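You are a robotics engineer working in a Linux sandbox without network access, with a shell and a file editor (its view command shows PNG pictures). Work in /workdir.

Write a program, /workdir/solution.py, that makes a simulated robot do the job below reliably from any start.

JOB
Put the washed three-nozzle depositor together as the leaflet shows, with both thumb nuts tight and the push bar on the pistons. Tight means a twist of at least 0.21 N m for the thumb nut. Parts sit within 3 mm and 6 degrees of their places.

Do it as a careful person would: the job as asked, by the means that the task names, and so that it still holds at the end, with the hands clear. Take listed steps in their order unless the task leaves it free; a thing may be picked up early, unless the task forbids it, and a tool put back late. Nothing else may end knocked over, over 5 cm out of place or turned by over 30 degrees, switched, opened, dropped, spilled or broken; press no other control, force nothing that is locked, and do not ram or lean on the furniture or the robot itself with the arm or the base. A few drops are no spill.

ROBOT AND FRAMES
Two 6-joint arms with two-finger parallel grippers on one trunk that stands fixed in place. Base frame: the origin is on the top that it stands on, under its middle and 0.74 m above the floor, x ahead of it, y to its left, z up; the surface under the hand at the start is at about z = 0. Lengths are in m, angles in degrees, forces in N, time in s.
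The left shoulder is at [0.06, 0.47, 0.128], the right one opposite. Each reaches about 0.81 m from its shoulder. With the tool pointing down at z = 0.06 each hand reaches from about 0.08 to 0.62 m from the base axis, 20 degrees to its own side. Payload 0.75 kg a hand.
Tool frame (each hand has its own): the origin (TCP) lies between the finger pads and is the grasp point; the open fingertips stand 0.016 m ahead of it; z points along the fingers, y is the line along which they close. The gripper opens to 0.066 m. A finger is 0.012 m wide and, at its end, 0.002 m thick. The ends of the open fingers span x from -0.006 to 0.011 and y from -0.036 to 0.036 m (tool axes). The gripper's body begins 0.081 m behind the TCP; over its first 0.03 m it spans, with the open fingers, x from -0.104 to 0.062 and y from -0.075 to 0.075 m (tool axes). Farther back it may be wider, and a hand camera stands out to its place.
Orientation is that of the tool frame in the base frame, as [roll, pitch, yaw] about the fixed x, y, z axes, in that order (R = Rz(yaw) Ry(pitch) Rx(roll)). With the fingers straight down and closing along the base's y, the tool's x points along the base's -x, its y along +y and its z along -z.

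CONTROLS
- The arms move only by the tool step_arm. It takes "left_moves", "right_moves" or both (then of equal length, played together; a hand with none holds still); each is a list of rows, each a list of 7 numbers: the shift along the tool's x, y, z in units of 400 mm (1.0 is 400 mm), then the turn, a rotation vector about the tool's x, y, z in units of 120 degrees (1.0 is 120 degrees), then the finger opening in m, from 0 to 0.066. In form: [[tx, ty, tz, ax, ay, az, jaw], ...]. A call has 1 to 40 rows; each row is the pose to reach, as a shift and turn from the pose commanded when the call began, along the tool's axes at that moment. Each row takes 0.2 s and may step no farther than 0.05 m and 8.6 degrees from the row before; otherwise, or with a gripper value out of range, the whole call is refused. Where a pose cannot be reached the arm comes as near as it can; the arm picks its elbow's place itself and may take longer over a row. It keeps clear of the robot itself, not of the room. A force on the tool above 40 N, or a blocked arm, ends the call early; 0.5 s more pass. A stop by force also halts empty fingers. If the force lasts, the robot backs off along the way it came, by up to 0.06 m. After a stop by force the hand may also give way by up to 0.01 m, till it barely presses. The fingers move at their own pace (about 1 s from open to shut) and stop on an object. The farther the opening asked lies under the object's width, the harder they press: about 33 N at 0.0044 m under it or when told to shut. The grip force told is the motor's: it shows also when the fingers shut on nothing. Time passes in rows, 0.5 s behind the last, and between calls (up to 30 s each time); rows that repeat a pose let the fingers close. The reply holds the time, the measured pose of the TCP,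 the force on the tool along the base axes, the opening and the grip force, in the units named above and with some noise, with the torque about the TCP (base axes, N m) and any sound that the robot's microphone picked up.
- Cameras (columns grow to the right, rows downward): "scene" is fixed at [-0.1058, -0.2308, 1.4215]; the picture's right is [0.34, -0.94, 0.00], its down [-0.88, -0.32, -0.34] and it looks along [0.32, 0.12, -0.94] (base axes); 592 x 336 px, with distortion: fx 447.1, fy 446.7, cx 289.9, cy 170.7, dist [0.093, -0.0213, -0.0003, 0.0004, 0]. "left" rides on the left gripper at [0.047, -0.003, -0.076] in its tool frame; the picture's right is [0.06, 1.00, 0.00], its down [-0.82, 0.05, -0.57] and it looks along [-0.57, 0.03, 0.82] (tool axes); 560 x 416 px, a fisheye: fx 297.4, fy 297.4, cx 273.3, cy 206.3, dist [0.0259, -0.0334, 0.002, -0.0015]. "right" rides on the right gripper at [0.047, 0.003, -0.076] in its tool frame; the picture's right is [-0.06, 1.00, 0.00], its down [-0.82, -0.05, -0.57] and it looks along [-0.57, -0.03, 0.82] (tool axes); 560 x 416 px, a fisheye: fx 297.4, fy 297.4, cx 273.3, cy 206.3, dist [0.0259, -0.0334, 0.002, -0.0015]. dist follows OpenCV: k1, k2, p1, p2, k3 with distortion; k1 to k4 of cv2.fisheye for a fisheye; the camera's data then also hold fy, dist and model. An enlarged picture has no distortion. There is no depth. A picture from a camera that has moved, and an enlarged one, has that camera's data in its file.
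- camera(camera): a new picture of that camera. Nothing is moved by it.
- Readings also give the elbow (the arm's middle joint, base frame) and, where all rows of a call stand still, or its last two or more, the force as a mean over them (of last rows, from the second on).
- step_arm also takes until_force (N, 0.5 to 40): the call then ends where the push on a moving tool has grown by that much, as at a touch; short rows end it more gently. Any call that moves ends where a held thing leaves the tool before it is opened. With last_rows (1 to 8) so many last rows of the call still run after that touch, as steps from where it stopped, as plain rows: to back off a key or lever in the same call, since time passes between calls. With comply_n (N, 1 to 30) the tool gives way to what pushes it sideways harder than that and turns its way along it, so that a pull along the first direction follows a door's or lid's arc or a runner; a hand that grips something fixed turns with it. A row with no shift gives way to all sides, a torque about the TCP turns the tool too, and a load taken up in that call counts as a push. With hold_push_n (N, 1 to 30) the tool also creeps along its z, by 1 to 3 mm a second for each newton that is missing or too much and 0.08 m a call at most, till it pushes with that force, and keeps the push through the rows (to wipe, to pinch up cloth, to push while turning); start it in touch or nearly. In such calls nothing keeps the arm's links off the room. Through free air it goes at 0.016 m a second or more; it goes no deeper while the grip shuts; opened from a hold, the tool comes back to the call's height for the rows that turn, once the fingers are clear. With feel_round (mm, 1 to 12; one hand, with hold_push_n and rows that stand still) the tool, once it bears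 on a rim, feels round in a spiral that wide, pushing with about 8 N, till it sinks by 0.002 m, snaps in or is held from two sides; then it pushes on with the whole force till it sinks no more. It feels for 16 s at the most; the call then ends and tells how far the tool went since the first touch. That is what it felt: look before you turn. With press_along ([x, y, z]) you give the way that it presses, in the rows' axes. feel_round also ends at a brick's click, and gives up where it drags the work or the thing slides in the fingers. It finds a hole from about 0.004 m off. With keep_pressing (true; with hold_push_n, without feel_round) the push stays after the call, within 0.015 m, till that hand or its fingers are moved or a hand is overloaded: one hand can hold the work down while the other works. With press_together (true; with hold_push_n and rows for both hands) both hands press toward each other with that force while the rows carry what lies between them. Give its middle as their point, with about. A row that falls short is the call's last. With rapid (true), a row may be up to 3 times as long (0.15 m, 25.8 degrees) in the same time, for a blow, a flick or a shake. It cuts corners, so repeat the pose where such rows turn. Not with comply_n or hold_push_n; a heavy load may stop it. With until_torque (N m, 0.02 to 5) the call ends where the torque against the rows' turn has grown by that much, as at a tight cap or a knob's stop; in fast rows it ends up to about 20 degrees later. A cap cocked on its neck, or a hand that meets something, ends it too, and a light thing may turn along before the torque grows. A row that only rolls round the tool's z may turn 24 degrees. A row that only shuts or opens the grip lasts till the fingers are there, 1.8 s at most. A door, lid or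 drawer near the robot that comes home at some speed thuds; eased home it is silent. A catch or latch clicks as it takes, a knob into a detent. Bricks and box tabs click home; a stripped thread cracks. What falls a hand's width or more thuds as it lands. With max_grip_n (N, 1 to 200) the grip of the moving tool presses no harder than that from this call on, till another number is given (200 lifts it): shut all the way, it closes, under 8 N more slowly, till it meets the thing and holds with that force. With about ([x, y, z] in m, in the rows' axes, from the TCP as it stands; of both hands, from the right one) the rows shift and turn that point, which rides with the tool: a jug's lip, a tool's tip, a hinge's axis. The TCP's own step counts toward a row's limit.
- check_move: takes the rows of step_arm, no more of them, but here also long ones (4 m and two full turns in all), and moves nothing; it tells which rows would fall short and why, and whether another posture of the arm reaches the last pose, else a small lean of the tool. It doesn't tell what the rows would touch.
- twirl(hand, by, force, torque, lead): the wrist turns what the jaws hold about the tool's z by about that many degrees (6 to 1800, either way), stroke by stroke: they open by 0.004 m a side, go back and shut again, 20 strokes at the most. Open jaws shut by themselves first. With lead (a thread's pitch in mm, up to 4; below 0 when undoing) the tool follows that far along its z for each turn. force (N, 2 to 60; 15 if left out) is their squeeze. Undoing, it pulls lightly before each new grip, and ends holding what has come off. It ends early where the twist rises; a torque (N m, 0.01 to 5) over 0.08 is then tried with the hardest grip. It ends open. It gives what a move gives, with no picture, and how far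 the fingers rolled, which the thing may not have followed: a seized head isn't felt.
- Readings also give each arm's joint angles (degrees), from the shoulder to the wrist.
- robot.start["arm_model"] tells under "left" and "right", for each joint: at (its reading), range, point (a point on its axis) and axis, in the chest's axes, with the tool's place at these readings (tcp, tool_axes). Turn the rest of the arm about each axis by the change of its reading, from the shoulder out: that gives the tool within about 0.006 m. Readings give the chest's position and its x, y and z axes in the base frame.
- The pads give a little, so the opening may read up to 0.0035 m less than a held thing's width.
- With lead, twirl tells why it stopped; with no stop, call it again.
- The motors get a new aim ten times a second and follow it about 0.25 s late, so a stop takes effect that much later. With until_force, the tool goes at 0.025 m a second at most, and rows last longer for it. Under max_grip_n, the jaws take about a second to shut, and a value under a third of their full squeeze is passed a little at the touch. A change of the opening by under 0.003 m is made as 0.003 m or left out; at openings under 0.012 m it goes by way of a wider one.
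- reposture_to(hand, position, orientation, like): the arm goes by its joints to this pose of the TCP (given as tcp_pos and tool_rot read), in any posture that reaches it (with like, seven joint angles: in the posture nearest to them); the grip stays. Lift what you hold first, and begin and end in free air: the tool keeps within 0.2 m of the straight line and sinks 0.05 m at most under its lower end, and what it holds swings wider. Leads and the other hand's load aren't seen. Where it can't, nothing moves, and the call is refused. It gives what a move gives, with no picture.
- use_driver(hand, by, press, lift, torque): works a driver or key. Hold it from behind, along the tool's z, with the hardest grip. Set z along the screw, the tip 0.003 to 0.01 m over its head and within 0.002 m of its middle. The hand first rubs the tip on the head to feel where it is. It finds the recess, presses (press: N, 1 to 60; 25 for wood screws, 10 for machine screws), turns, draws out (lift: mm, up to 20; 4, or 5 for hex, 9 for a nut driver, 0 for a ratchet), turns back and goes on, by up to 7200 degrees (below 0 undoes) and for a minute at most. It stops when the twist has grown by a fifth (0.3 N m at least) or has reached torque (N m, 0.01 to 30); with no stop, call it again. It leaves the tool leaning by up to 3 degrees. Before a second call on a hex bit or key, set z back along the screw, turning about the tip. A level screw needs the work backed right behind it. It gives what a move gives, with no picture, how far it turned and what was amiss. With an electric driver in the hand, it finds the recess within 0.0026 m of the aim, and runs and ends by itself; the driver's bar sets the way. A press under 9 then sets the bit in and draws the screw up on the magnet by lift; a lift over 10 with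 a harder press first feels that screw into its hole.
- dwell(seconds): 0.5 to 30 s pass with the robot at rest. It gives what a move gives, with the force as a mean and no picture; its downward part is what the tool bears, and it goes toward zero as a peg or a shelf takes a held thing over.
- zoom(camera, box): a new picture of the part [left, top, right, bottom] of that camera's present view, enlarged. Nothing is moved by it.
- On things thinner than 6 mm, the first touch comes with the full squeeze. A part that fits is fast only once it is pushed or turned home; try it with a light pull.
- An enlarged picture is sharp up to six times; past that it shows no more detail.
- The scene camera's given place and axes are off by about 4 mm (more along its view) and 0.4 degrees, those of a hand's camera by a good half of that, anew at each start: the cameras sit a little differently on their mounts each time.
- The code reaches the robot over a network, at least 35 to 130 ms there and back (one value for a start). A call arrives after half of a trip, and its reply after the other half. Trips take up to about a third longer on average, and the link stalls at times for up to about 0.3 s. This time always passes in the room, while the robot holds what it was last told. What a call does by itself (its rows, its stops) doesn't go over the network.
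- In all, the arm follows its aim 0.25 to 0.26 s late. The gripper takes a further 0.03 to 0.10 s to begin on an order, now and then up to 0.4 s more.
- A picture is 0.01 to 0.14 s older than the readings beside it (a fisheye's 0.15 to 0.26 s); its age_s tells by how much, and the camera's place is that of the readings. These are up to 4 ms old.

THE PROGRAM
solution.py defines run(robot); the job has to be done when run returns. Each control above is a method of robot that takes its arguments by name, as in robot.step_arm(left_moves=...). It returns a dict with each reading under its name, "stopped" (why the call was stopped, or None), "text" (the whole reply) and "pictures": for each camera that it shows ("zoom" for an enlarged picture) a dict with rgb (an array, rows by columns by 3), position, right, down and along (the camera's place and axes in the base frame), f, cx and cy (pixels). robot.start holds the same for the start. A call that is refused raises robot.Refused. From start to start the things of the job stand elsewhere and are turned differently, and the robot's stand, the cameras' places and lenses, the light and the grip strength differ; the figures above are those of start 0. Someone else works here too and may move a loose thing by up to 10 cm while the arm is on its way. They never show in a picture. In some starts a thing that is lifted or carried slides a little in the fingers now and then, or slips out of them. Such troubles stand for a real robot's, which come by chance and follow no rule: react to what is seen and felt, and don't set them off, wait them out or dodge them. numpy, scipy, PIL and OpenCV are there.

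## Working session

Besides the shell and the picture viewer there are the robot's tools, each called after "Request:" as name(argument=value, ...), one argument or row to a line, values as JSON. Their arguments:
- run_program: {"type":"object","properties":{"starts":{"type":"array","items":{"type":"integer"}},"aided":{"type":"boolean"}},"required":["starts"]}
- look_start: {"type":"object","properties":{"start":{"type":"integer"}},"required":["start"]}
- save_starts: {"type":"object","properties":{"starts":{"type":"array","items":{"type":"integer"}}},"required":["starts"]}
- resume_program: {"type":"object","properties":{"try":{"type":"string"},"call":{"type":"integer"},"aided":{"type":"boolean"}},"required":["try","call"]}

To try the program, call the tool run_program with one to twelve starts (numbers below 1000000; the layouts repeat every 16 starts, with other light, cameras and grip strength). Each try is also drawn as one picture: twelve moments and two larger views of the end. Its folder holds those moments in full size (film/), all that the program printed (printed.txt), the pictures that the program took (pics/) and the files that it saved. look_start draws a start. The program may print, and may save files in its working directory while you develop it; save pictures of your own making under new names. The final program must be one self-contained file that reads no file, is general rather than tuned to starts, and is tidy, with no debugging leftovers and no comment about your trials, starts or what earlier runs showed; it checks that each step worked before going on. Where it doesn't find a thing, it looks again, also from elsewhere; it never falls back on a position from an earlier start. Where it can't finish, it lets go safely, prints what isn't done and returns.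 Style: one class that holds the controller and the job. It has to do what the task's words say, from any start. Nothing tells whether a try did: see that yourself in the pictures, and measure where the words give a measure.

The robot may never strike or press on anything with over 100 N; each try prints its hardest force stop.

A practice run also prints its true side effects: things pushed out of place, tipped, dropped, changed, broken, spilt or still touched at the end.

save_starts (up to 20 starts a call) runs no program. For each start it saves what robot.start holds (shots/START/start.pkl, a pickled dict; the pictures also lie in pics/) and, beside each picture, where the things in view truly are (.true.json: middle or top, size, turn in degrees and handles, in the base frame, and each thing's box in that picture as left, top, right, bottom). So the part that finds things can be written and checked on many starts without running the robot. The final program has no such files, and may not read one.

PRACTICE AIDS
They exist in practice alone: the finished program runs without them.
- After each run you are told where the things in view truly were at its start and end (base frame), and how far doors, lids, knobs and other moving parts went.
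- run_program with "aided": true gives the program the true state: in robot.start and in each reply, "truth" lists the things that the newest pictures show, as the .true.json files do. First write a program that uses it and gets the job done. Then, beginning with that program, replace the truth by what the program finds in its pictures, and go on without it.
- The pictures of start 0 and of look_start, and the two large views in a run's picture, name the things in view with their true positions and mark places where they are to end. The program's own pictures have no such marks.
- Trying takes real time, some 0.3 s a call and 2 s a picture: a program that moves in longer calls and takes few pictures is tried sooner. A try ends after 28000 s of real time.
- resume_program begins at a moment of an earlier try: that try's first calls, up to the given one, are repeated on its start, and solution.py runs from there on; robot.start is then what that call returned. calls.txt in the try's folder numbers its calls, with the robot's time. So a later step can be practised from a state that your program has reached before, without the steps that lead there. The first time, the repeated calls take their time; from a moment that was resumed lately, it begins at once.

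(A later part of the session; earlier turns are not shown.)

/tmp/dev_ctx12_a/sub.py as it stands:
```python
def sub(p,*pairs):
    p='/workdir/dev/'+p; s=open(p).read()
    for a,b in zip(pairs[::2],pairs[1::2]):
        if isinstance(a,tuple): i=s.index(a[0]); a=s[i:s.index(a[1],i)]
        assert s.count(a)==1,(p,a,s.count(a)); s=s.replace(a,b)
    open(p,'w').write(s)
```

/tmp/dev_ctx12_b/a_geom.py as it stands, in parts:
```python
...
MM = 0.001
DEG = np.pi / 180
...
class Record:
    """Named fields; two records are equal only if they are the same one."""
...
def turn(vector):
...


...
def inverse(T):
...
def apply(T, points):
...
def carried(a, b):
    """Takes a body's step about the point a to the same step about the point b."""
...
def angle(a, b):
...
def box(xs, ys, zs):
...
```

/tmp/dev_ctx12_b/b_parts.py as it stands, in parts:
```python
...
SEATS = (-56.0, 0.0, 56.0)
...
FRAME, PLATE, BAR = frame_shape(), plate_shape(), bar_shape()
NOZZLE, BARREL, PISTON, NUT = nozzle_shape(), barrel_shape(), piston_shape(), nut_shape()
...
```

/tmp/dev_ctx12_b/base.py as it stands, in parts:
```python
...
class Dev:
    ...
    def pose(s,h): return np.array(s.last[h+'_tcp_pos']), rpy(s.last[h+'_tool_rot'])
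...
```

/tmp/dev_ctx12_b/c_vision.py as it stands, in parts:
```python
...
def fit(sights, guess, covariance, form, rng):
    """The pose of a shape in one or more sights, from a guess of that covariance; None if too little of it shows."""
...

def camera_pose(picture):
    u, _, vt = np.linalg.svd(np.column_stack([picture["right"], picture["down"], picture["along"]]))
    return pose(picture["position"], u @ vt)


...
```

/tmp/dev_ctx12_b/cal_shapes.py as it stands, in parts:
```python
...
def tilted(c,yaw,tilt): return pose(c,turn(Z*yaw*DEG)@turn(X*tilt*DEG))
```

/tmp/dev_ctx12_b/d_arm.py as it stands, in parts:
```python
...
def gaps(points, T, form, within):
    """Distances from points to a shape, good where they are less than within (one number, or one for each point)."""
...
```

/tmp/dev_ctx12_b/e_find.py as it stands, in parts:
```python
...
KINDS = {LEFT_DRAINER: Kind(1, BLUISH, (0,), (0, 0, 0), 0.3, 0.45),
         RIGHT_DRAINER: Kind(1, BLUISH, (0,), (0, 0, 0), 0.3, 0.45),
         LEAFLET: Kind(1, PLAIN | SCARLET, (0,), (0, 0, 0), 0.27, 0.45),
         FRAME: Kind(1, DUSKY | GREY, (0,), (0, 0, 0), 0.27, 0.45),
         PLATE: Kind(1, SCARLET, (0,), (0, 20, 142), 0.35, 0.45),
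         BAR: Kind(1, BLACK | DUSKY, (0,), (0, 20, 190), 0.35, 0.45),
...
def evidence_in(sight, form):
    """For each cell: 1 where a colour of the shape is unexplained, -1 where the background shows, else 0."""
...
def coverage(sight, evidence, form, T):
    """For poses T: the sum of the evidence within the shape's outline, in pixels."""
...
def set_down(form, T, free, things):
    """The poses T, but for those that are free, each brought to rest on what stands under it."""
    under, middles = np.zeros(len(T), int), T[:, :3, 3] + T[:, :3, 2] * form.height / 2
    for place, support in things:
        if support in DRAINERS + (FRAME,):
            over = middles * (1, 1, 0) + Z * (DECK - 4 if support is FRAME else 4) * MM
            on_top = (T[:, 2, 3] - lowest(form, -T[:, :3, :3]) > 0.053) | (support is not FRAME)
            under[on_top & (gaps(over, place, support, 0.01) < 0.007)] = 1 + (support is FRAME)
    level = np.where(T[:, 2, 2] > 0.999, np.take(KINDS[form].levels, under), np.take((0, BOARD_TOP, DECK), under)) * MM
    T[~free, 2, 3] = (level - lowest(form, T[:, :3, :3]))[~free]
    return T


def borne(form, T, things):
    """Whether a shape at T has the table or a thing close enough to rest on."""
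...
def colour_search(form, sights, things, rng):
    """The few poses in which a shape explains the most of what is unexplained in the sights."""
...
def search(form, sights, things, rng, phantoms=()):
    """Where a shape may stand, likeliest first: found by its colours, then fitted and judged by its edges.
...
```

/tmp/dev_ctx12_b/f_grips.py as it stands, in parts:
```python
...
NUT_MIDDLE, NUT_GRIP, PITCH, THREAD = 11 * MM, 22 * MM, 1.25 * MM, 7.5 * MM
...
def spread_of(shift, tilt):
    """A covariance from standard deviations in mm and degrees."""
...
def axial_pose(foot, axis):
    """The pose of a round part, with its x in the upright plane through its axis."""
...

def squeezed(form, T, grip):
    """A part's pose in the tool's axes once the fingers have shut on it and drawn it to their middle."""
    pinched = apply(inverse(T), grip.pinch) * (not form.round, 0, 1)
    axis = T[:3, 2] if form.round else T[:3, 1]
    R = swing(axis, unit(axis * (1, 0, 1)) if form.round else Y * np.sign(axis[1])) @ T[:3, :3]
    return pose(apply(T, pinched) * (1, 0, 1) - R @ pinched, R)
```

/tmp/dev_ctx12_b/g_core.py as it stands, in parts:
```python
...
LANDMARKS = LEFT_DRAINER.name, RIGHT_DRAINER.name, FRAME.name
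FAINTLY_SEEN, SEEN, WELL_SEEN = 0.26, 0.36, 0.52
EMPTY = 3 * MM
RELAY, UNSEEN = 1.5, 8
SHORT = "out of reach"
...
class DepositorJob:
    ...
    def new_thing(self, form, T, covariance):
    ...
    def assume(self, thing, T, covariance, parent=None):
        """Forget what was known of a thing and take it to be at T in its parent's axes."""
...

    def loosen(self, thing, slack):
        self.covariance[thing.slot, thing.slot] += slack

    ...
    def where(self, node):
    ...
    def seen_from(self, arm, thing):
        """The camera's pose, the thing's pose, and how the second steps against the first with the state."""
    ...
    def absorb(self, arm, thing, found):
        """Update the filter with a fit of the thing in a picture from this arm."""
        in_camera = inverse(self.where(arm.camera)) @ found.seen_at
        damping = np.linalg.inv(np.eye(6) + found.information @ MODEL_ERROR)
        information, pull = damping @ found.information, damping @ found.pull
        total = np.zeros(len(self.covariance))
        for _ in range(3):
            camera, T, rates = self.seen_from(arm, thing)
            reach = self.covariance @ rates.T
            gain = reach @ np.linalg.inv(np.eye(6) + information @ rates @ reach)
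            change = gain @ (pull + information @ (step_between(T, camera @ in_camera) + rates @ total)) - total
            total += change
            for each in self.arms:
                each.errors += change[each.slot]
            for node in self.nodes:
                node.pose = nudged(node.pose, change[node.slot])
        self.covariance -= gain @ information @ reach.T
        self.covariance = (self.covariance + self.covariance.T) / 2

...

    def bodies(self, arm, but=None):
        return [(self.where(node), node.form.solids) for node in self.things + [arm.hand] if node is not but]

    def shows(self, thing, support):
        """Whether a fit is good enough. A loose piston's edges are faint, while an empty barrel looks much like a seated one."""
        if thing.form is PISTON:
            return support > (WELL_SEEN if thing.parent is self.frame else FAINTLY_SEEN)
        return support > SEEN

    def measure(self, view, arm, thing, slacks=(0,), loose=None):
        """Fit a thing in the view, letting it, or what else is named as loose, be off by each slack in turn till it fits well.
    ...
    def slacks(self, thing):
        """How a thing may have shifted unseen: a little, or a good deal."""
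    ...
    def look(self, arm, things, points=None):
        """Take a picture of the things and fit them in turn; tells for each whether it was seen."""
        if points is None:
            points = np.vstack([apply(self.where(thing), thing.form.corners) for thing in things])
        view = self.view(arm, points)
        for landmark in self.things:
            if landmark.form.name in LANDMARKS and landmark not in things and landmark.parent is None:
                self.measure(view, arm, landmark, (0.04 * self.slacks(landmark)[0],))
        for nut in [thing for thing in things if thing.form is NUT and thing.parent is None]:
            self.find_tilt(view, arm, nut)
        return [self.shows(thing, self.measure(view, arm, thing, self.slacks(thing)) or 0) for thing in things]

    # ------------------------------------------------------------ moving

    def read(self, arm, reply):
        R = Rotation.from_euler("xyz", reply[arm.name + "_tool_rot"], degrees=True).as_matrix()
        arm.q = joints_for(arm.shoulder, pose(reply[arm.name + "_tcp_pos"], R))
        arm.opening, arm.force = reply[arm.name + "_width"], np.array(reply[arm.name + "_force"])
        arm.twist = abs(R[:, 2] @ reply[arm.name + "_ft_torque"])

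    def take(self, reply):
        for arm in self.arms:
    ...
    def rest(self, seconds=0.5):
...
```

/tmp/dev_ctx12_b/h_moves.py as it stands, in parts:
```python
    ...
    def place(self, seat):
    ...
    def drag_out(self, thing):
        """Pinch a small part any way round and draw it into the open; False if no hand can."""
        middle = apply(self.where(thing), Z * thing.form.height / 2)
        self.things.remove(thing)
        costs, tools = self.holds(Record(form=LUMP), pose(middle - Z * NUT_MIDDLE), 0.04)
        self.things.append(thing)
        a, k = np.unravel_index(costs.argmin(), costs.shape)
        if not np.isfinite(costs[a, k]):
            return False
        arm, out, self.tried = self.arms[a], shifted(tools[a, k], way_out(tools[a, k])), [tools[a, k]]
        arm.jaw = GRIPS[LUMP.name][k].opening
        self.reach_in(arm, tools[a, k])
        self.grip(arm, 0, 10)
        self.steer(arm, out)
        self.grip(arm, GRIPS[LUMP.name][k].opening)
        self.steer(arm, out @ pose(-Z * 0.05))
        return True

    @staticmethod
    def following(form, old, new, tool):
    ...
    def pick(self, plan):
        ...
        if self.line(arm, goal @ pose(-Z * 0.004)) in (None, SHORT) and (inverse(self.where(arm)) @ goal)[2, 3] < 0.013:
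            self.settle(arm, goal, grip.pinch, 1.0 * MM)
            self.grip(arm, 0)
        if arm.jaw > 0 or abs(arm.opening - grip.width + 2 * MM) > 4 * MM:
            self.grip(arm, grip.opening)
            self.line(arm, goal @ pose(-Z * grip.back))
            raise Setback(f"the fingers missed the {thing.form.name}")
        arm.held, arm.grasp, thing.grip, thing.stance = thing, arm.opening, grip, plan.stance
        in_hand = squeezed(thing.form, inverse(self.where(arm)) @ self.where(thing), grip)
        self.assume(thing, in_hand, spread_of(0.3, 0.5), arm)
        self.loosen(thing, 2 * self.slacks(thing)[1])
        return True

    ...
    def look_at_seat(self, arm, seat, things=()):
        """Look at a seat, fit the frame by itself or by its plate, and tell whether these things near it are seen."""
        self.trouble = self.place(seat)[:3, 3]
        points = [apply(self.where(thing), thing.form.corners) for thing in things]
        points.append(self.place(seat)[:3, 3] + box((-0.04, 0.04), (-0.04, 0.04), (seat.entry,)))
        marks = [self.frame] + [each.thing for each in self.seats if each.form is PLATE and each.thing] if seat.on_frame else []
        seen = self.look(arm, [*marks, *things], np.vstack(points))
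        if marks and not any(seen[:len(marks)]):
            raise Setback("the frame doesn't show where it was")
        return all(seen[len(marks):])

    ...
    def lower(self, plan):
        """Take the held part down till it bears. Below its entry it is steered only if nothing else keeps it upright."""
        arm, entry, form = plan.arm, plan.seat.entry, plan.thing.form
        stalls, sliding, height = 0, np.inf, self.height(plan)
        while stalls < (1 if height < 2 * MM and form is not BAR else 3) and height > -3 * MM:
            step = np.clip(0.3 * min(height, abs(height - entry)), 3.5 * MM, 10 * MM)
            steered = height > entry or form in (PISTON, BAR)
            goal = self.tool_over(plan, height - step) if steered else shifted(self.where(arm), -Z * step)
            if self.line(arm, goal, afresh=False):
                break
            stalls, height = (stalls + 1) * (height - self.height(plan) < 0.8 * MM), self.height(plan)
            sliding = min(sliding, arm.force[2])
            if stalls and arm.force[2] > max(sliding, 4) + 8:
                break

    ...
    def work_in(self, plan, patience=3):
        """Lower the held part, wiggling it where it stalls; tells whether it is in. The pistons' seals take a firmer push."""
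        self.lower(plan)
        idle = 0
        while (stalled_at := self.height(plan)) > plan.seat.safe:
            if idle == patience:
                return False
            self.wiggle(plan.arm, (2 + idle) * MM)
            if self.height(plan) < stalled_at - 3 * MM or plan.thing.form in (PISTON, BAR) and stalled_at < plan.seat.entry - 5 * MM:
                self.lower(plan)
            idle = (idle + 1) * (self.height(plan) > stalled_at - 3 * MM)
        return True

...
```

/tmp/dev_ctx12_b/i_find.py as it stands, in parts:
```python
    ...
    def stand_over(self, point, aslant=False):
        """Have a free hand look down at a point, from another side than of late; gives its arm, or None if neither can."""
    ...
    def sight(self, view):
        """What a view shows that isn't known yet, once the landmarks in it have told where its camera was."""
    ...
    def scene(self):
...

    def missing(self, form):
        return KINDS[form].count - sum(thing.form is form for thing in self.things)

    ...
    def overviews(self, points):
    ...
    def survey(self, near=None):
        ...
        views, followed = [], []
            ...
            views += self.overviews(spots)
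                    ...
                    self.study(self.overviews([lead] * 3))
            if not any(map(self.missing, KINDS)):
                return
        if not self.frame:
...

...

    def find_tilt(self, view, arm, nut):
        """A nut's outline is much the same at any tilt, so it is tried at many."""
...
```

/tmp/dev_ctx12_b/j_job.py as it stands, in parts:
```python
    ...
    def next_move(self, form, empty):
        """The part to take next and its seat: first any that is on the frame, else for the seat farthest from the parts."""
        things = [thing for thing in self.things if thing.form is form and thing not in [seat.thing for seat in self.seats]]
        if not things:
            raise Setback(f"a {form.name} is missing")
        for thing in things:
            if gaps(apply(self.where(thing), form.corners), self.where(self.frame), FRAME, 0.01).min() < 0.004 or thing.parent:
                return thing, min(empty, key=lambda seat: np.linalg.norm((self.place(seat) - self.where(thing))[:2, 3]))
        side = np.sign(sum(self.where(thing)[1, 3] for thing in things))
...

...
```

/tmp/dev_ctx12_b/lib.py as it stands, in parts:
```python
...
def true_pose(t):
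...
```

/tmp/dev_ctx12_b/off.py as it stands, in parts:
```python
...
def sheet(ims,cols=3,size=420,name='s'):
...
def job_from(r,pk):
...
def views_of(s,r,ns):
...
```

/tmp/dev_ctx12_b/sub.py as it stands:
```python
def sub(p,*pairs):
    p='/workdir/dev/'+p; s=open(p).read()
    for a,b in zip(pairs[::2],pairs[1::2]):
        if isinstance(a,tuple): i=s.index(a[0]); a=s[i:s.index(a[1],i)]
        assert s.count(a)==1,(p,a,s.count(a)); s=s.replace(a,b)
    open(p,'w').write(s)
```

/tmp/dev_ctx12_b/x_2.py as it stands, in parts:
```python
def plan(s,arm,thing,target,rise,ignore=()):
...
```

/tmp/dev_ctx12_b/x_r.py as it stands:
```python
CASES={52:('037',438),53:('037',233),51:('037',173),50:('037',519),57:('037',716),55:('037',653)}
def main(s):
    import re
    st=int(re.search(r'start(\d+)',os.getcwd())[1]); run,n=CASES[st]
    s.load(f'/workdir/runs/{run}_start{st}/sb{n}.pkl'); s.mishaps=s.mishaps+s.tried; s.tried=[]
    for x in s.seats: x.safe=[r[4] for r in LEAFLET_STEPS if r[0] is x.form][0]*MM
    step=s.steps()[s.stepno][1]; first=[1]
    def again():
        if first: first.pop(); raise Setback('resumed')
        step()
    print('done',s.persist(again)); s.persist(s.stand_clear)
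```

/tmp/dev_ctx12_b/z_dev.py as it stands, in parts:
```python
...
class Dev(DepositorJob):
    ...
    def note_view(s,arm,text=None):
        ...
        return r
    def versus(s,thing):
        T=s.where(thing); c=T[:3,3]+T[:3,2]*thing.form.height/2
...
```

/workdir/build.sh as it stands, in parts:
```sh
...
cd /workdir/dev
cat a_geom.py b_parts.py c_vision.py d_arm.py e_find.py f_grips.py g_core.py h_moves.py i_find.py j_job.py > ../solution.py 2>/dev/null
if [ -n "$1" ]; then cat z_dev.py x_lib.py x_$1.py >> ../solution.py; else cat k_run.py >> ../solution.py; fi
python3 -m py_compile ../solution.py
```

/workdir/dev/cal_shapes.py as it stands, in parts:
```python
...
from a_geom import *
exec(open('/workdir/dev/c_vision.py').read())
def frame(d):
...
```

View /workdir/pics/s.png

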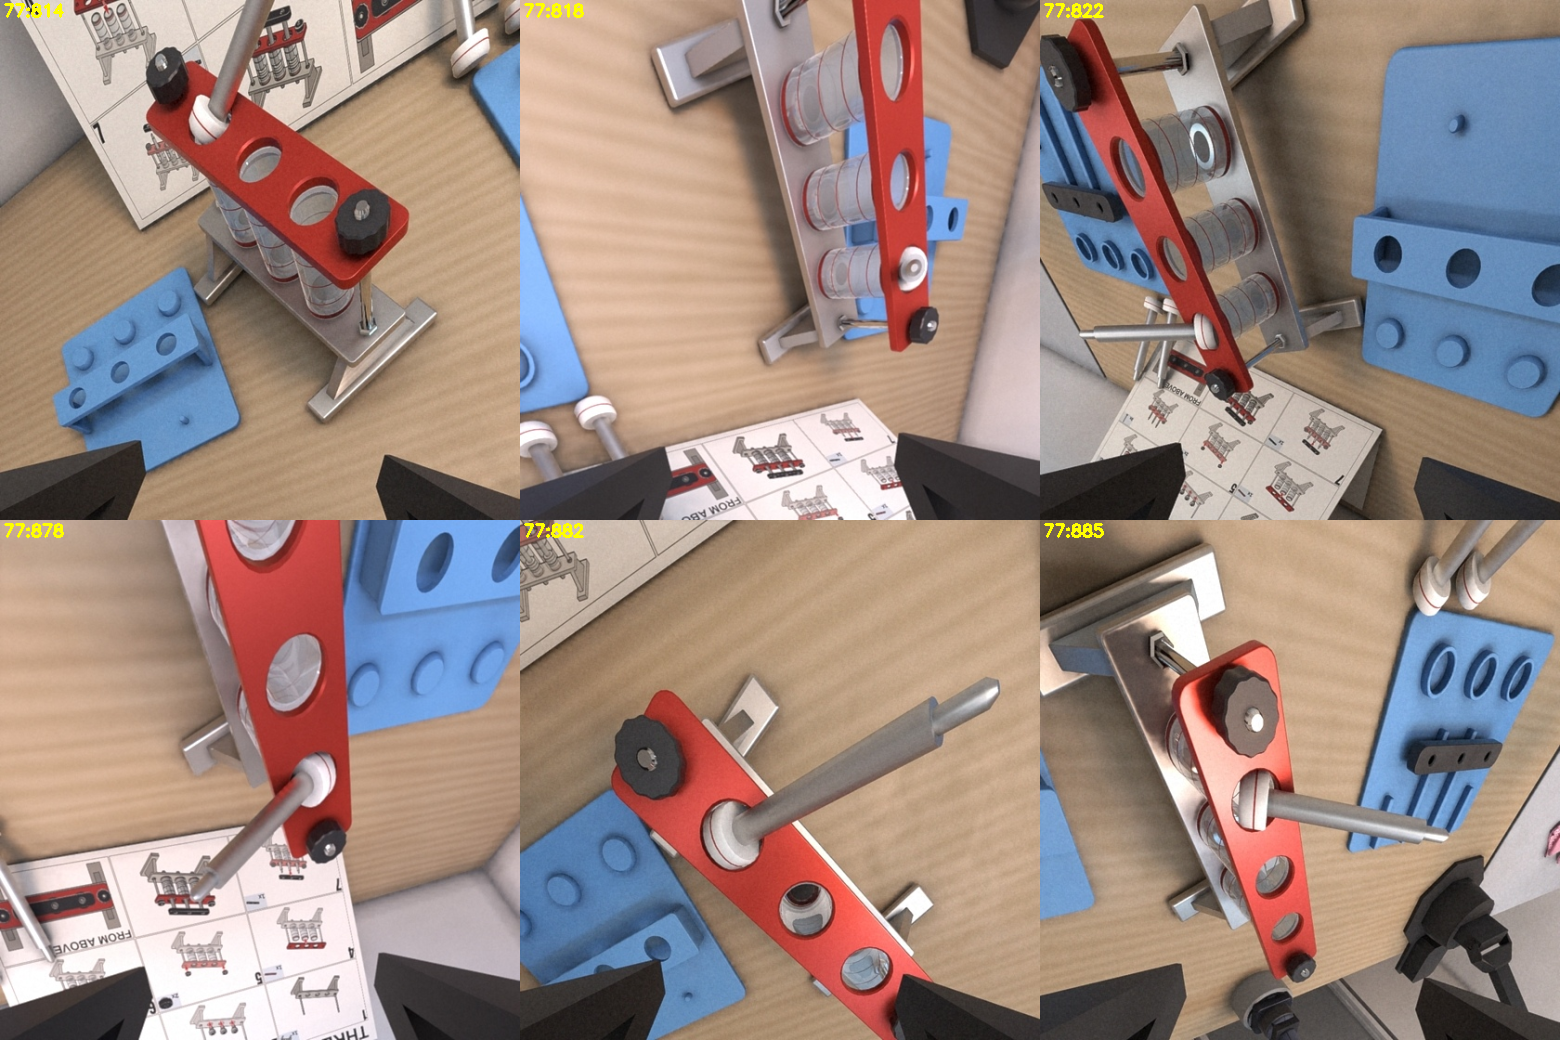

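```bash
cd /workdir; cp -r dev /tmp/dev_ctx13_a; cat > /tmp/e1.py <<'EOF'
exec(open('/workdir/dev/sub.py').read())
sub('e_find.py',
'''    """The poses T, but for those that are free, each brought to rest on what stands under it."""
''','''    """The poses T, but for those that are free, each brought to rest on what stands under it."""
''',
'''            under[on_top & (gaps(over, place, support, 0.01) < 0.007)] = 1 + (support is FRAME)
''','''            under[on_top & (gaps(over, place, support, 0.01) < 0.007)] = 1 + (support is FRAME)
        for x in SEATS if form is PISTON and support is PLATE else ():  # A leaning piston's head catches in a hole.
            feet = apply(place, np.array([x, 0, 6]) * MM) - T[:, :3, 2] * 10 * MM
            caught = free & (T[:, 2, 2] > 0.2) & (np.linalg.norm(T[:, :3, 3] - feet, axis=1) < 0.028)
            T[caught, :3, 3] = feet[caught]
''')
sub('i_find.py',
('    def find_tilt(','    # ----') if '    # ----' in open('/workdir/dev/i_find.py').read().split('def find_tilt')[1] else 'XX',
'''    def best_fit(self, view, arm, thing, guesses, pivot, spread):
        """The best fit from any of the guesses, each uncertain by that spread about a pivot; None unless it is a good one."""
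        sights = [Record(view=view, camera=self.where(arm.camera), bodies=self.bodies(arm, thing))]
        fits = [fit(sights, T, carried(pivot, T[:3, 3]) @ spread @ carried(pivot, T[:3, 3]).T, thing.form, self.rng)
                for T in [self.where(thing), *guesses]]
        return max((found for found in fits if found and found.support > WELL_SEEN), key=lambda found: found.support, default=None)

    def find_tilt(self, view, arm, nut):
        """A nut's outline is much the same at any tilt, so it is tried at many."""
        middle = apply(self.where(nut), Z * NUT_MIDDLE)
        guesses = [pose(middle, turn(Z * heading) @ turn(Y * tilt * DEG)) @ pose(-Z * NUT_MIDDLE)
                   for tilt, count in ((0, 1), (25, 6), (50, 9), (80, 12), (115, 9), (150, 5), (180, 1))
                   for heading in np.arange(count) * 2 * np.pi / count]
        if found := self.best_fit(view, arm, nut, guesses, middle, spread_of(2.5, 8)):
            self.assume(nut, axial_pose(found.pose[:3, 3], found.pose[:3, 2]), spread_of(1, 1.5))

    def find_in_hand(self, view, arm):
        """Seen from its end, a long part's rims are easily taken for each other, so it is tried at many slips in the fingers."""
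        thing, grip, tool = arm.held, arm.held.grip, self.where(arm)
        guesses = [tool @ pose(grip.pinch, turn(Y * pivot * DEG)) @ pose(-grip.pinch) @ inverse(grip.tool) @ pose(Z * slide * MM)
                   for pivot in range(-24, 25, 6) for slide in (-7, 0, 7)]
        axes = np.kron(np.eye(2), tool[:3, :3])
        if found := self.best_fit(view, arm, thing, guesses, apply(tool, grip.pinch), axes @ spread_of((3, 0.7, 3), (1, 3, 1)) @ axes.T):
            self.assume_held(arm, found.pose)
            self.absorb(arm, thing, found)
        return found

''')
sub('g_core.py',
'''    def loosen(self, thing, slack):
''','''    def assume_held(self, arm, T):
        """Take what a hand holds to be near T, but drawn to the middle of the fingers."""
        thing = arm.held
        self.assume(thing, squeezed(thing.form, inverse(self.where(arm)) @ T, thing.grip), spread_of(0.3, 0.5), arm)
        self.loosen(thing, 2 * self.slacks(thing)[1])

    def loosen(self, thing, slack):
''',
('        for nut in [thing for thing in things if thing.form is NUT','\n    # ------------------------------------------------------------ moving'),
'''        return [self.spot(view, arm, thing) for thing in things]

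    def spot(self, view, arm, thing):
        if thing is arm.held and thing.form in (BARREL, PISTON) and self.find_in_hand(view, arm):
            return True
        if thing.form is NUT and thing.parent is None:
            self.find_tilt(view, arm, thing)
        return self.shows(thing, self.measure(view, arm, thing, self.slacks(thing)) or 0)
''',
'''EMPTY = 3 * MM
''','''EMPTY, HARD_PUSH = 3 * MM, 24
''')
sub('h_moves.py',
('        in_hand = squeezed(','        return True\n\n    def tool_over'),'''        self.assume_held(arm, self.where(thing))
''',
'''            if stalls and arm.force[2] > max(sliding, 4) + 8:
''','''            if arm.force[2] > (max(sliding, 4) + 8 if stalls else HARD_PUSH):
''',
'''            if idle == patience:
''','''            if idle == patience or plan.arm.force[2] > HARD_PUSH:
''')
sub('j_job.py',
'''        for thing in things:
            if gaps(apply(self.where(thing), form.corners), self.where(self.frame), FRAME, 0.01).min() < 0.004 or thing.parent:
''','''        built = [(self.where(other), other.form) for other in self.things if self.frame in (other, other.parent)]
        for thing in things:
            if thing.parent or min(gaps(apply(self.where(thing), form.corners), *other, 0.01).min() for other in built) < 0.004:
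''')
EOF
python3 /tmp/e1.py; tail -c 600 dev/i_find.py; head -5 dev/j_job.py
```

```text
ilt, count in ((0, 1), (25, 6), (50, 9), (80, 12), (115, 9), (150, 5), (180, 1))
                         for heading in np.arange(count) * 2 * np.pi / count]
        best = Record(support=0, pose=T)
        for guess in guesses:
            to_origin = carried(middle, guess[:3, 3])
            found = fit(sights, guess, to_origin @ spread_of(2.5, 8) @ to_origin.T, NUT, self.rng)
            if found and found.support > best.support:
                best = found
        if best.support > WELL_SEEN:
            self.assume(nut, axial_pose(best.pose[:3, 3], best.pose[:3, 2]), spread_of(1, 1.5))

    # ------------------------------------------------------------ the frame

    def stud_costs(self, T):
        """For frame poses T: how hard it is for each arm to turn a nut on each stud."""Traceback (most recent call last):
  File "/tmp/e1.py", line 13, in <module>
    sub('i_find.py',
    ~~~^^^^^^^^^^^^^
    ('    def find_tilt(','    # ----') if '    # ----' in open('/workdir/dev/i_find.py').read().split('def find_tilt')[1] else 'XX',
    ^^^^^^^^^^^^^^^^^^^^^^^^^^^^^^^^^^^^^^^^^^^^^^^^^^^^^^^^^^^^^^^^^^^^^^^^^^^^^^^^^^^^^^^^^^^^^^^^^^^^^^^^^^^^^^^^^^^^^^^^^^^^^^^^^
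    ...<26 lines>...
    
    
    ''')
    ^^^^
  File "<string>", line 5, in sub
AssertionError: ('/workdir/dev/i_find.py', 'XX', 0)
```

```bash
cd /workdir; cp /tmp/dev_ctx13_a/e_find.py dev/; echo "#END" >> dev/i_find.py; python3 - <<'EOF'
s=open('/tmp/e1.py').read()
i=s.index("('    def find_tilt(','    # ----') if"); j=s.index("\n",i)
s=s[:i]+"('    def find_tilt(','#END'),"+s[j:]
s+="\nsub('i_find.py','\\n#END\\n','')\n"
exec(s)
EOF
tail -3 dev/i_find.py
python3 - <<'EOF'
exec(open('/workdir/dev/sub.py').read())
sub('z_dev.py','''    def versus(s,thing):''','''    def find_in_hand(s,view,arm):
        b=arm.held.pose; r=super().find_in_hand(view,arm); a=arm.held.pose
        if r and s.shot: s.note_view(arm,f'H{arm.held.form.name[:8]}:{r.support:.2f}({np.linalg.norm(a[:3,3]-b[:3,3])*1e3:.1f},{angle(a[:3,2],b[:3,2])/DEG:.1f})')
        return r
    def versus(s,thing):''')
EOF
./build.sh all; cat > /tmp/t3.py <<'EOF'
exec(open('/workdir/dev/off.py').read())
for ns in ([814,818,822],[878,882,885],[839,842,845,848,851,854,858,861,864,867,870,873]):
  for seed in range(3):
    s=job_from('051_start77','sb810'); s.rng=np.random.default_rng(seed); s.rest=lambda *a:None
    sights=[s.sight(v) for v in views_of(s,'051_start77',ns)]
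    f=search(PISTON,sights,s.scene(),s.rng)
    print(ns[0],[(tuple(map(int,apply(x.fit.pose,Z*.066)*1e3)),int(angle(x.fit.pose[:3,2],Z)/DEG),round(float(x.fit.support),2),round(float(x.fill),2)) for x in f[:4]])
EOF
python3 /tmp/t3.py
```

```text
            self.assume_held(arm, found.pose)
            self.absorb(arm, thing, found)
        return found
814 []
814 []
814 []
878 []
878 []
878 []
839 [((377, 80, 157), 41, 0.31, 0.59)]
839 [((378, 102, 141), 0, 0.4, 0.37)]
839 [((375, 65, 180), 55, 0.65, 0.55), ((377, 99, 109), 16, 0.34, 0.41)]
```

```bash
cd /workdir; cat > /tmp/t3.py <<'EOF'
exec(open('/workdir/dev/off.py').read())
ims=[]
for ns in ([814,818,822],[878,882,885]):
    s=job_from('051_start77','sb810'); s.rest=lambda *a:None
    vs=views_of(s,'051_start77',ns); sights=[s.sight(v) for v in vs]
    t=[t for t in vs[1].truth if t['name']=='depositor piston' and t['tilt']==55][0]; T=true_pose(t)
    print([round(float(coverage(g,evidence_in(g,PISTON),PISTON,T[None])[0])) for g in sights],borne(PISTON,T,s.scene()),fit(sights,T,spread_of(3,5),PISTON,s.rng).support, [t.form.name for t in s.things])
    for x in colour_search(PISTON,sights,s.scene(),s.rng): print(apply(x.pose,Z*.066)*1e3,int(angle(x.pose[:3,2],Z)/DEG),x.free,int(x.area),'%.2f'%x.fill,len(x.sights))
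    for g in sights:
        e=evidence_in(g,PISTON); ims.append(np.dstack([(e>0)*255,(e==0)*120,(e<0)*120]).astype(np.uint8))
sheet(ims,6,300)
EOF
python3 /tmp/t3.py
```

```text
[0, -594, -744] True 0.19209202974357778 ['barrel drainer', 'piston drainer', 'leaflet', 'frame', 'clamp plate', 'barrel', 'nozzle', 'nozzle', 'nozzle', 'push bar', 'barrel', 'thumb nut', 'thumb nut', 'piston', 'piston', 'barrel']
[ 560.69 -353.36   66.  ] 0 False 283 0.72 1
[ 558.88 -355.75   11.66] 95 False 401 0.98 1
[ 542.67 -276.69   11.66] 95 False 428 0.88 1
[ 497.74 -198.29   64.02] 121 True 551 0.44 1
[ 546.24 -309.8    66.  ] 0 False 331 0.69 1
[ 527.41 -291.35   50.25] 88 True 510 0.94 1
[ 551.55 -326.37   66.  ] 0 False 294 0.66 1
[ 514.89 -230.69   43.01] 110 True 543 0.57 1
[ 565.17 -370.13   66.  ] 0 False 273 0.72 1
[ 535.22 -262.68   11.66] 95 False 426 0.79 1
[ 557.11 -342.29   11.66] 95 False 439 0.97 1
[ 501.34 -206.98   54.83] 143 True 537 0.49 1
[-789, -7557, -4531] True 0.119088273726744 ['barrel drainer', 'piston drainer', 'leaflet', 'frame', 'clamp plate', 'barrel', 'nozzle', 'nozzle', 'nozzle', 'push bar', 'barrel', 'thumb nut', 'thumb nut', 'piston', 'piston', 'barrel']
[ 263.21 -227.1    74.  ] 0 False 454 0.55 1
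[516.21 134.34  49.59] 92 True 1124 0.20 1
[ 273.98 -178.19   19.66] 95 False 739 0.91 1
[523.74 125.12  27.18] 105 True 1138 0.21 1
[ 262.77 -178.48   19.66] 95 False 726 0.95 1
[ 270.02 -162.28   74.  ] 0 False 470 0.59 1
[ 298.67 -123.11   73.1 ] 24 True 968 0.98 1
[387.86 100.24 142.  ] 0 False 851 0.20 1
[379.29  76.7  142.  ] 0 False 1389 0.22 2
[534.08 175.96  11.66] 95 False 766 0.28 1
[ 270.6  -187.22   19.66] 95 False 739 0.99 1
[489.63  65.77 102.9 ] 71 True 1144 0.21 1
```

View /workdir/pics/s.png

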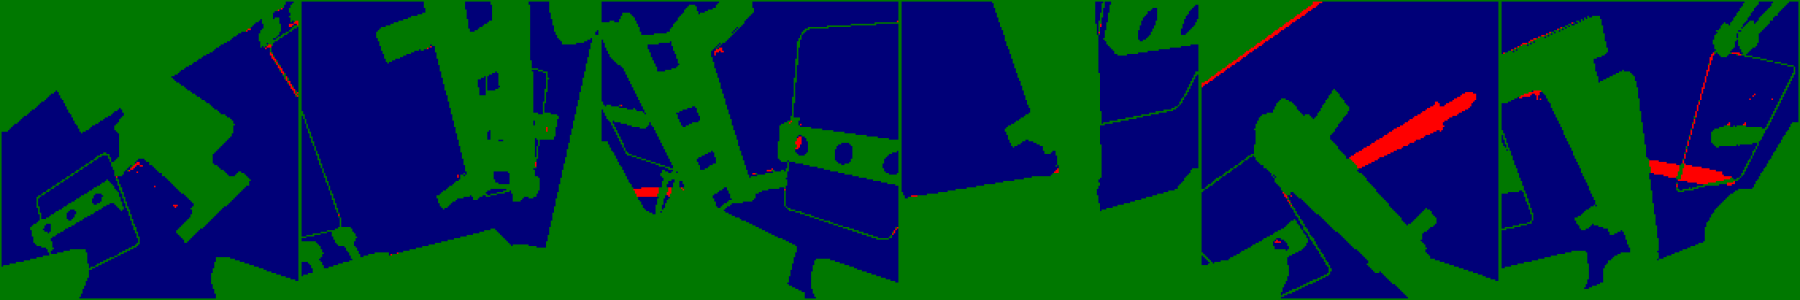

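```bash
cd /workdir; cp /tmp/dev_ctx13_a/e_find.py dev/; cat > /tmp/e2.py <<'EOF'
exec(open('/workdir/dev/sub.py').read())
sub('i_find.py',
('        fits = [fit(sights, T, carried(pivot','        return max((found'),
'''        fits = [fit(sights, T, carried(pivot, T[:3, 3]) @ spread @ carried(pivot, T[:3, 3]).T, thing.form, self.rng) for T in guesses]
''',
('        guesses = [pose(middle, turn(Z * heading)','        if found := self.best_fit(view, arm, nut'),
'''        guesses = [self.where(nut), *tilted(middle, NUT_MIDDLE, {0: 1, 25: 6, 50: 9, 80: 12, 115: 9, 150: 5, 180: 1})]
''',
('        guesses = [tool @ pose(grip.pinch','        axes = np.kron'),
'''        slips = [pose(grip.pinch, turn(Y * pivot * DEG)) @ pose(-grip.pinch) @ inverse(grip.tool) @ pose(Z * slide * MM)
                 for pivot in range(-24, 25, 6) for slide in (-7, 0, 7)]
''',
'''        axes = np.kron(np.eye(2), tool[:3, :3])
''','''        guesses, axes = tool @ np.array([thing.pose, *slips]), np.kron(np.eye(2), tool[:3, :3])
''',
'''    def best_fit(''','''    def search_holes(self):
        """A piston may lean in the plate, caught by its head, with too little of it against the table to be told by colour."""
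        for seat in [seat for seat in self.seats if seat.form is PISTON and not seat.thing]:
            mouth = apply(self.place(seat), Z * (seat.entry - 2 * MM))
            for _ in range(2):
                if not self.missing(PISTON) or not (arm := self.stand_over(mouth)):
                    break
                view = self.view(arm, mouth + box((-0.06, 0.06), (-0.06, 0.06), (0, 0.05)))
                guesses = tilted(mouth, 10 * MM, {12: 6, 27: 12, 42: 16, 57: 20, 72: 22})
                if found := self.best_fit(view, arm, Record(form=PISTON), guesses, mouth, spread_of(2, 6)):
                    self.new_thing(PISTON, found.pose, spread_of(2, 4))
                    break

    def best_fit(''',
'''            if not any(map(self.missing, KINDS)):
''','''            if self.seated(PLATE):
                self.search_holes()
            if not any(map(self.missing, KINDS)):
''',
'''    def missing(self, form):
''','''    def seated(self, form):
        return [seat.thing for seat in self.seats if seat.form is form and seat.thing]

    def missing(self, form):
''')
sub('h_moves.py','[each.thing for each in self.seats if each.form is PLATE and each.thing]','self.seated(PLATE)')
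sub('j_job.py','thing not in [seat.thing for seat in self.seats]]','thing not in self.seated(form)]')
sub('f_grips.py','''def squeezed(''','''def tilted(pivot, height, counts):
    """Poses of a round part whose axis passes through a pivot at that height on it: for each tilt, so many headings."""
    return [pose(pivot, turn(Z * 2 * np.pi * k / count) @ turn(Y * tilt * DEG)) @ pose(-Z * height)
            for tilt, count in counts.items() for k in range(count)]


def squeezed(''')
EOF
python3 /tmp/e2.py; ./build.sh all; cat > /tmp/t3.py <<'EOF'
exec(open('/workdir/dev/off.py').read())
WELL_SEEN=0.1
s=job_from('051_start77','sb810'); s.rest=lambda *a:None
for v in views_of(s,'051_start77',[800,803,807,810,814,818,822,839,842,858,878,882,885]):
    s.sight(v); out=[]; t0=time.time()
    for seat in [x for x in s.seats if x.form is PISTON]:
        mouth=apply(s.place(seat),Z*(seat.entry-2*MM))
        f=s.best_fit(v,v.arm,Record(form=PISTON),tilted(mouth,10*MM,{12: 6, 27: 12, 42: 16, 57: 20, 72: 22}),mouth,spread_of(2,6))
        out.append(f and '%s t%d %.2f n%d'%(tuple(map(int,apply(f.pose,Z*.066)*1e3)),angle(f.pose[:3,2],Z)/DEG,f.support,f.count))
    print(v.n,out,'%.1fs'%(time.time()-t0))
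EOF
python3 /tmp/t3.py
```

```text
800 ['(321, 64, 166) t70 0.20 n42', '(269, 108, 169) t68 0.98 n18', '(376, 65, 180) t54 0.70 n122'] 1.9s
803 ['(296, 47, 190) t40 0.22 n68', '(313, 95, 203) t10 0.37 n76', '(375, 66, 178) t55 0.69 n129'] 2.5s
807 ['(302, 113, 170) t66 0.38 n39', '(317, 89, 202) t8 0.37 n60', '(375, 66, 180) t56 0.81 n138'] 2.2s
810 ['(314, 100, 170) t66 0.28 n42', '(318, 88, 202) t8 0.46 n53', '(375, 66, 180) t54 0.80 n136'] 2.2s
814 ['(277, 69, 202) t9 0.47 n67', '(332, 95, 202) t10 0.42 n56', '(375, 65, 180) t55 0.81 n56'] 2.4s
818 ['(265, 82, 201) t11 0.46 n51', '(328, 47, 179) t56 0.42 n38', '(375, 66, 179) t55 0.87 n30'] 2.2s
822 ['(273, 66, 202) t8 0.51 n40', '(309, 137, 178) t57 0.46 n29', '(375, 65, 179) t56 0.64 n57'] 2.2s
839 ['(290, 88, 197) t24 0.62 n46', '(331, 103, 202) t13 0.68 n64', '(375, 65, 179) t55 0.70 n116'] 2.9s
842 ['(276, 63, 202) t11 0.96 n10', '(318, 80, 203) t12 0.68 n54', '(376, 65, 179) t55 0.59 n111'] 2.5s
858 [None, None, None] 0.2s
878 ['(255, 49, 196) t26 0.73 n21', '(296, 70, 191) t33 0.41 n51', '(375, 65, 179) t55 0.68 n83'] 2.7s
882 ['(296, 74, 198) t27 0.57 n57', '(340, 89, 201) t16 0.59 n57', '(376, 65, 179) t54 0.65 n134'] 2.8s
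885 ['(264, 68, 202) t8 0.49 n51', '(353, 119, 186) t44 0.51 n29', '(375, 65, 179) t56 0.77 n102'] 2.4s
```

```bash
cd /workdir; cat > /tmp/e3.py <<'EOF'
exec(open('/workdir/dev/sub.py').read())
sub('i_find.py',
('        for seat in [seat for seat in self.seats if seat.form is PISTON and not seat.thing]:','    def find_tilt'),
'''        mouths = [apply(self.place(seat), Z * (seat.entry - 2 * MM)) for seat in self.seats if seat.form is PISTON and not seat.thing]
        sights = [self.sight(view) for view in self.overviews([np.mean(mouths, axis=0)] * 3)]
        for mouth in mouths:
            guesses = tilted(mouth, 10 * MM, {12: 6, 27: 12, 42: 16, 57: 20, 72: 22})
            if self.missing(PISTON) and (found := best_fit(sights, guesses, mouth, spread_of(2, 6), PISTON, self.rng)):
                self.new_thing(PISTON, found.pose, spread_of(2, 4))
        self.rest()

''',
'''            if self.seated(PLATE):
''','''            if self.missing(PISTON) and self.seated(PLATE):
''',
'self.best_fit(view, arm, nut, guesses, middle, spread_of(2.5, 8))','best_fit([self.glance(view, nut)], guesses, middle, spread_of(2.5, 8), NUT, self.rng)',
('        guesses, axes = tool @','            self.assume_held'),
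'''        guesses, axes = tool @ np.array([thing.pose, *slips]), np.kron(np.eye(2), tool[:3, :3])
        spread = axes @ spread_of((3, 0.7, 3), (1, 3, 1)) @ axes.T
        if found := best_fit([self.glance(view, thing)], guesses, apply(tool, grip.pinch), spread, thing.form, self.rng):
''')
sub('g_core.py',
('    def bodies(self, arm','    def shows('),
'''    def glance(self, view, thing):
        """A view with its camera's pose and all that may hide a thing in it."""
        bodies = [(self.where(node), node.form.solids) for node in self.things + [view.arm.hand] if node is not thing]
        return Record(view=view, camera=self.where(view.arm.camera), bodies=bodies)

''',
'''        camera, T, rates = self.seen_from(arm, thing)
        best, sights = None, [Record(view=view, camera=camera, bodies=self.bodies(arm, thing))]
''','''        _, T, rates = self.seen_from(arm, thing)
        best, sights = None, [self.glance(view, thing)]
''')
sub('c_vision.py','''def camera_pose(''','''def best_fit(sights, guesses, pivot, spread, form, rng):
    """The best fit from any of the guesses, each uncertain by that spread about a pivot; None unless it is a good one."""
    fits = [fit(sights, T, carried(pivot, T[:3, 3]) @ spread @ carried(pivot, T[:3, 3]).T, form, rng) for T in guesses]
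    return max((found for found in fits if found and found.support > WELL_SEEN), key=lambda found: found.support, default=None)


def camera_pose(''')
sub('g_core.py','FAINTLY_SEEN, SEEN, WELL_SEEN = 0.26, 0.36, 0.52\n','')
EOF
python3 /tmp/e3.py; head -12 dev/c_vision.py; grep -n "self.bodies\|s\.bodies(" dev/*.py
```

```text
# ---------------------------------------------------------------- pictures

INKS = np.array([[0, 0, 0], [0.7, -1.4, 0.7], [-0.6, 0, 0.6], [-1 / 3, -1 / 3, -1 / 3], [0.1, -1.1, 0.1]], np.float32)


def view_of(picture):
    """An enlarged (pinhole) picture, brought to a common brightness."""
    rgb = picture["rgb"].astype(np.float32)
    rgb *= 170 / np.clip(np.percentile(rgb[::4, ::4].mean(axis=2), 85), 90, 230)
    return Record(rgb=cv2.GaussianBlur(rgb, (0, 0), 0.8), f=picture["f"], fields={},
```

```bash
cd /workdir; python3 - <<'EOF'
exec(open('/workdir/dev/sub.py').read())
sub('c_vision.py','''0.1]], np.float32)
''','''0.1]], np.float32)
FAINTLY_SEEN, SEEN, WELL_SEEN = 0.26, 0.36, 0.52  # Shares of a shape's edges that a picture supports.
''')
EOF
./build.sh all; cat > /tmp/t3.py <<'EOF'
exec(open('/workdir/dev/off.py').read())
WELL_SEEN=0.1
s=job_from('051_start77','sb810'); s.rest=lambda *a:None
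for ns in [[814,818,822],[839,842,845],[878,882,885],[892,895,898]]:
    sights=[s.sight(v) for v in views_of(s,'051_start77',ns)]; out=[]; t0=time.time()
    for seat in [x for x in s.seats if x.form is PISTON]:
        mouth=apply(s.place(seat),Z*(seat.entry-2*MM))
        f=best_fit(sights,tilted(mouth,10*MM,{12: 6, 27: 12, 42: 16, 57: 20, 72: 22}),mouth,spread_of(2,6),PISTON,s.rng)
        out.append(f and '%s t%d %.2f n%d'%(tuple(map(int,apply(f.pose,Z*.066)*1e3)),angle(f.pose[:3,2],Z)/DEG,f.support,f.count))
    print(ns,[g.view.arm.name for g in sights],out,'%.1fs'%(time.time()-t0))
EOF
python3 /tmp/t3.py
```

```text
[814, 818, 822] ['left', 'right', 'left'] ['(274, 59, 199) t15 0.32 n140', '(333, 107, 198) t19 0.32 n149', '(375, 65, 180) t55 0.70 n145'] 6.5s
[839, 842, 845] ['left', 'left', 'left'] ['(258, 59, 198) t21 0.45 n72', '(320, 83, 203) t12 0.37 n165', '(376, 65, 179) t55 0.65 n229'] 5.5s
[878, 882, 885] ['right', 'left', 'left'] ['(254, 59, 194) t24 0.42 n101', '(339, 89, 197) t16 0.29 n195', '(375, 65, 179) t55 0.60 n314'] 7.4s
[892, 895, 898] ['left', 'left', 'left'] ['(267, 97, 199) t26 0.56 n65', '(309, 113, 197) t25 0.48 n66', '(375, 65, 180) t55 0.66 n163'] 4.7s
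```

```bash
cd /workdir; python3 - <<'EOF'
exec(open('/workdir/dev/sub.py').read())
sub('i_find.py',('        for mouth in mouths:','        self.rest()\n\n    def find_tilt'),
'''        tilts = {12: 6, 27: 12, 42: 16, 57: 20, 72: 22}
        fits = [best_fit(sights, tilted(mouth, 10 * MM, tilts), mouth, spread_of(2, 6), PISTON, self.rng) for mouth in mouths]
        if any(fits):
            self.new_thing(PISTON, max(filter(None, fits), key=lambda found: found.support).pose, spread_of(2, 4))
''')
sub('x_r.py',"CASES={","CASES={77:('051',810),")
EOF
./build.sh r
```

```text
(no output)
```

Request:
resume_program(
  try="051_start77",
  call=810,
  aided=true,
)

```text
start 77: the program ran to its end; ended at 1761 s after 403 calls; force stops 0; side effects: none; picture: runs/052_start77/film.png
truly, at the start (base frame, m): depositor frame middle [0.339, 0.049, 0.086], turned -172.0 degrees; depositor nozzle middle [0.328, 0.362, 0.04], turned -90.0 degrees; depositor barrel middle [0.445, 0.369, 0.048], turned -143.0 degrees; depositor piston middle [0.51, -0.181, 0.055], turned 164.0 degrees; depositor nozzle middle [0.328, 0.3, 0.04], turned -90.0 degrees; depositor barrel middle [0.235, 0.318, 0.048], turned 138.0 degrees; depositor piston middle [0.505, -0.128, 0.052], turned 83.0 degrees; depositor nozzle middle [0.328, 0.238, 0.04], turned -90.0 degrees; depositor barrel middle [0.325, 0.156, 0.02], turned -5.0 degrees; depositor piston middle [0.444, -0.294, 0.074], turned -172.0 degrees; clamp plate middle [0.268, -0.25, 0.024], turned -90.0 degrees; push bar middle [0.344, -0.25, 0.027], turned -90.0 degrees; thumb nut middle [0.256, 0.408, 0.012], turned 58.0 degrees; thumb nut middle [0.461, 0.263, 0.011], turned 169.0 degrees; piston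 drainer middle [0.34, -0.25, 0.01], turned -90.0 degrees; barrel drainer middle [0.34, 0.3, 0.024], turned -90.0 degrees
truly, at the end (base frame, m): depositor frame middle [0.323, 0.094, 0.086], turned -160.0 degrees; depositor nozzle middle [0.376, 0.113, 0.054], turned -26.0 degrees; depositor barrel middle [0.27, 0.076, 0.102], turned -134.0 degrees; depositor piston middle [0.322, 0.094, 0.142], turned 100.0 degrees; depositor nozzle middle [0.323, 0.095, 0.054], turned -171.0 degrees; depositor barrel middle [0.322, 0.095, 0.102], turned -172.0 degrees; depositor piston middle [0.375, 0.114, 0.142], turned 111.0 degrees; depositor nozzle middle [0.271, 0.075, 0.054], turned -66.0 degrees; depositor barrel middle [0.376, 0.113, 0.102], turned 79.0 degrees; depositor piston middle [0.27, 0.076, 0.142], turned -179.0 degrees; clamp plate middle [0.324, 0.094, 0.146], turned 20.0 degrees; push bar middle [0.344, -0.25, 0.027], turned -90.0 degrees; thumb nut middle [0.419, 0.13, 0.158], turned -118.0 degrees; thumb nut middle [0.228, 0.059, 0.158], turned 66.0 degrees; barrel drainer middle [0.339, 0.299, 0.024], turned -89.0 degrees; piston drainer middle [0.34, -0.25, 0.01], turned -90.0 degrees
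Setback: resumed.
Setback: the piston won't go into its place.
Setback: the piston isn't held as it was taken.
Setback: the piston is no longer where it was.
done True
```

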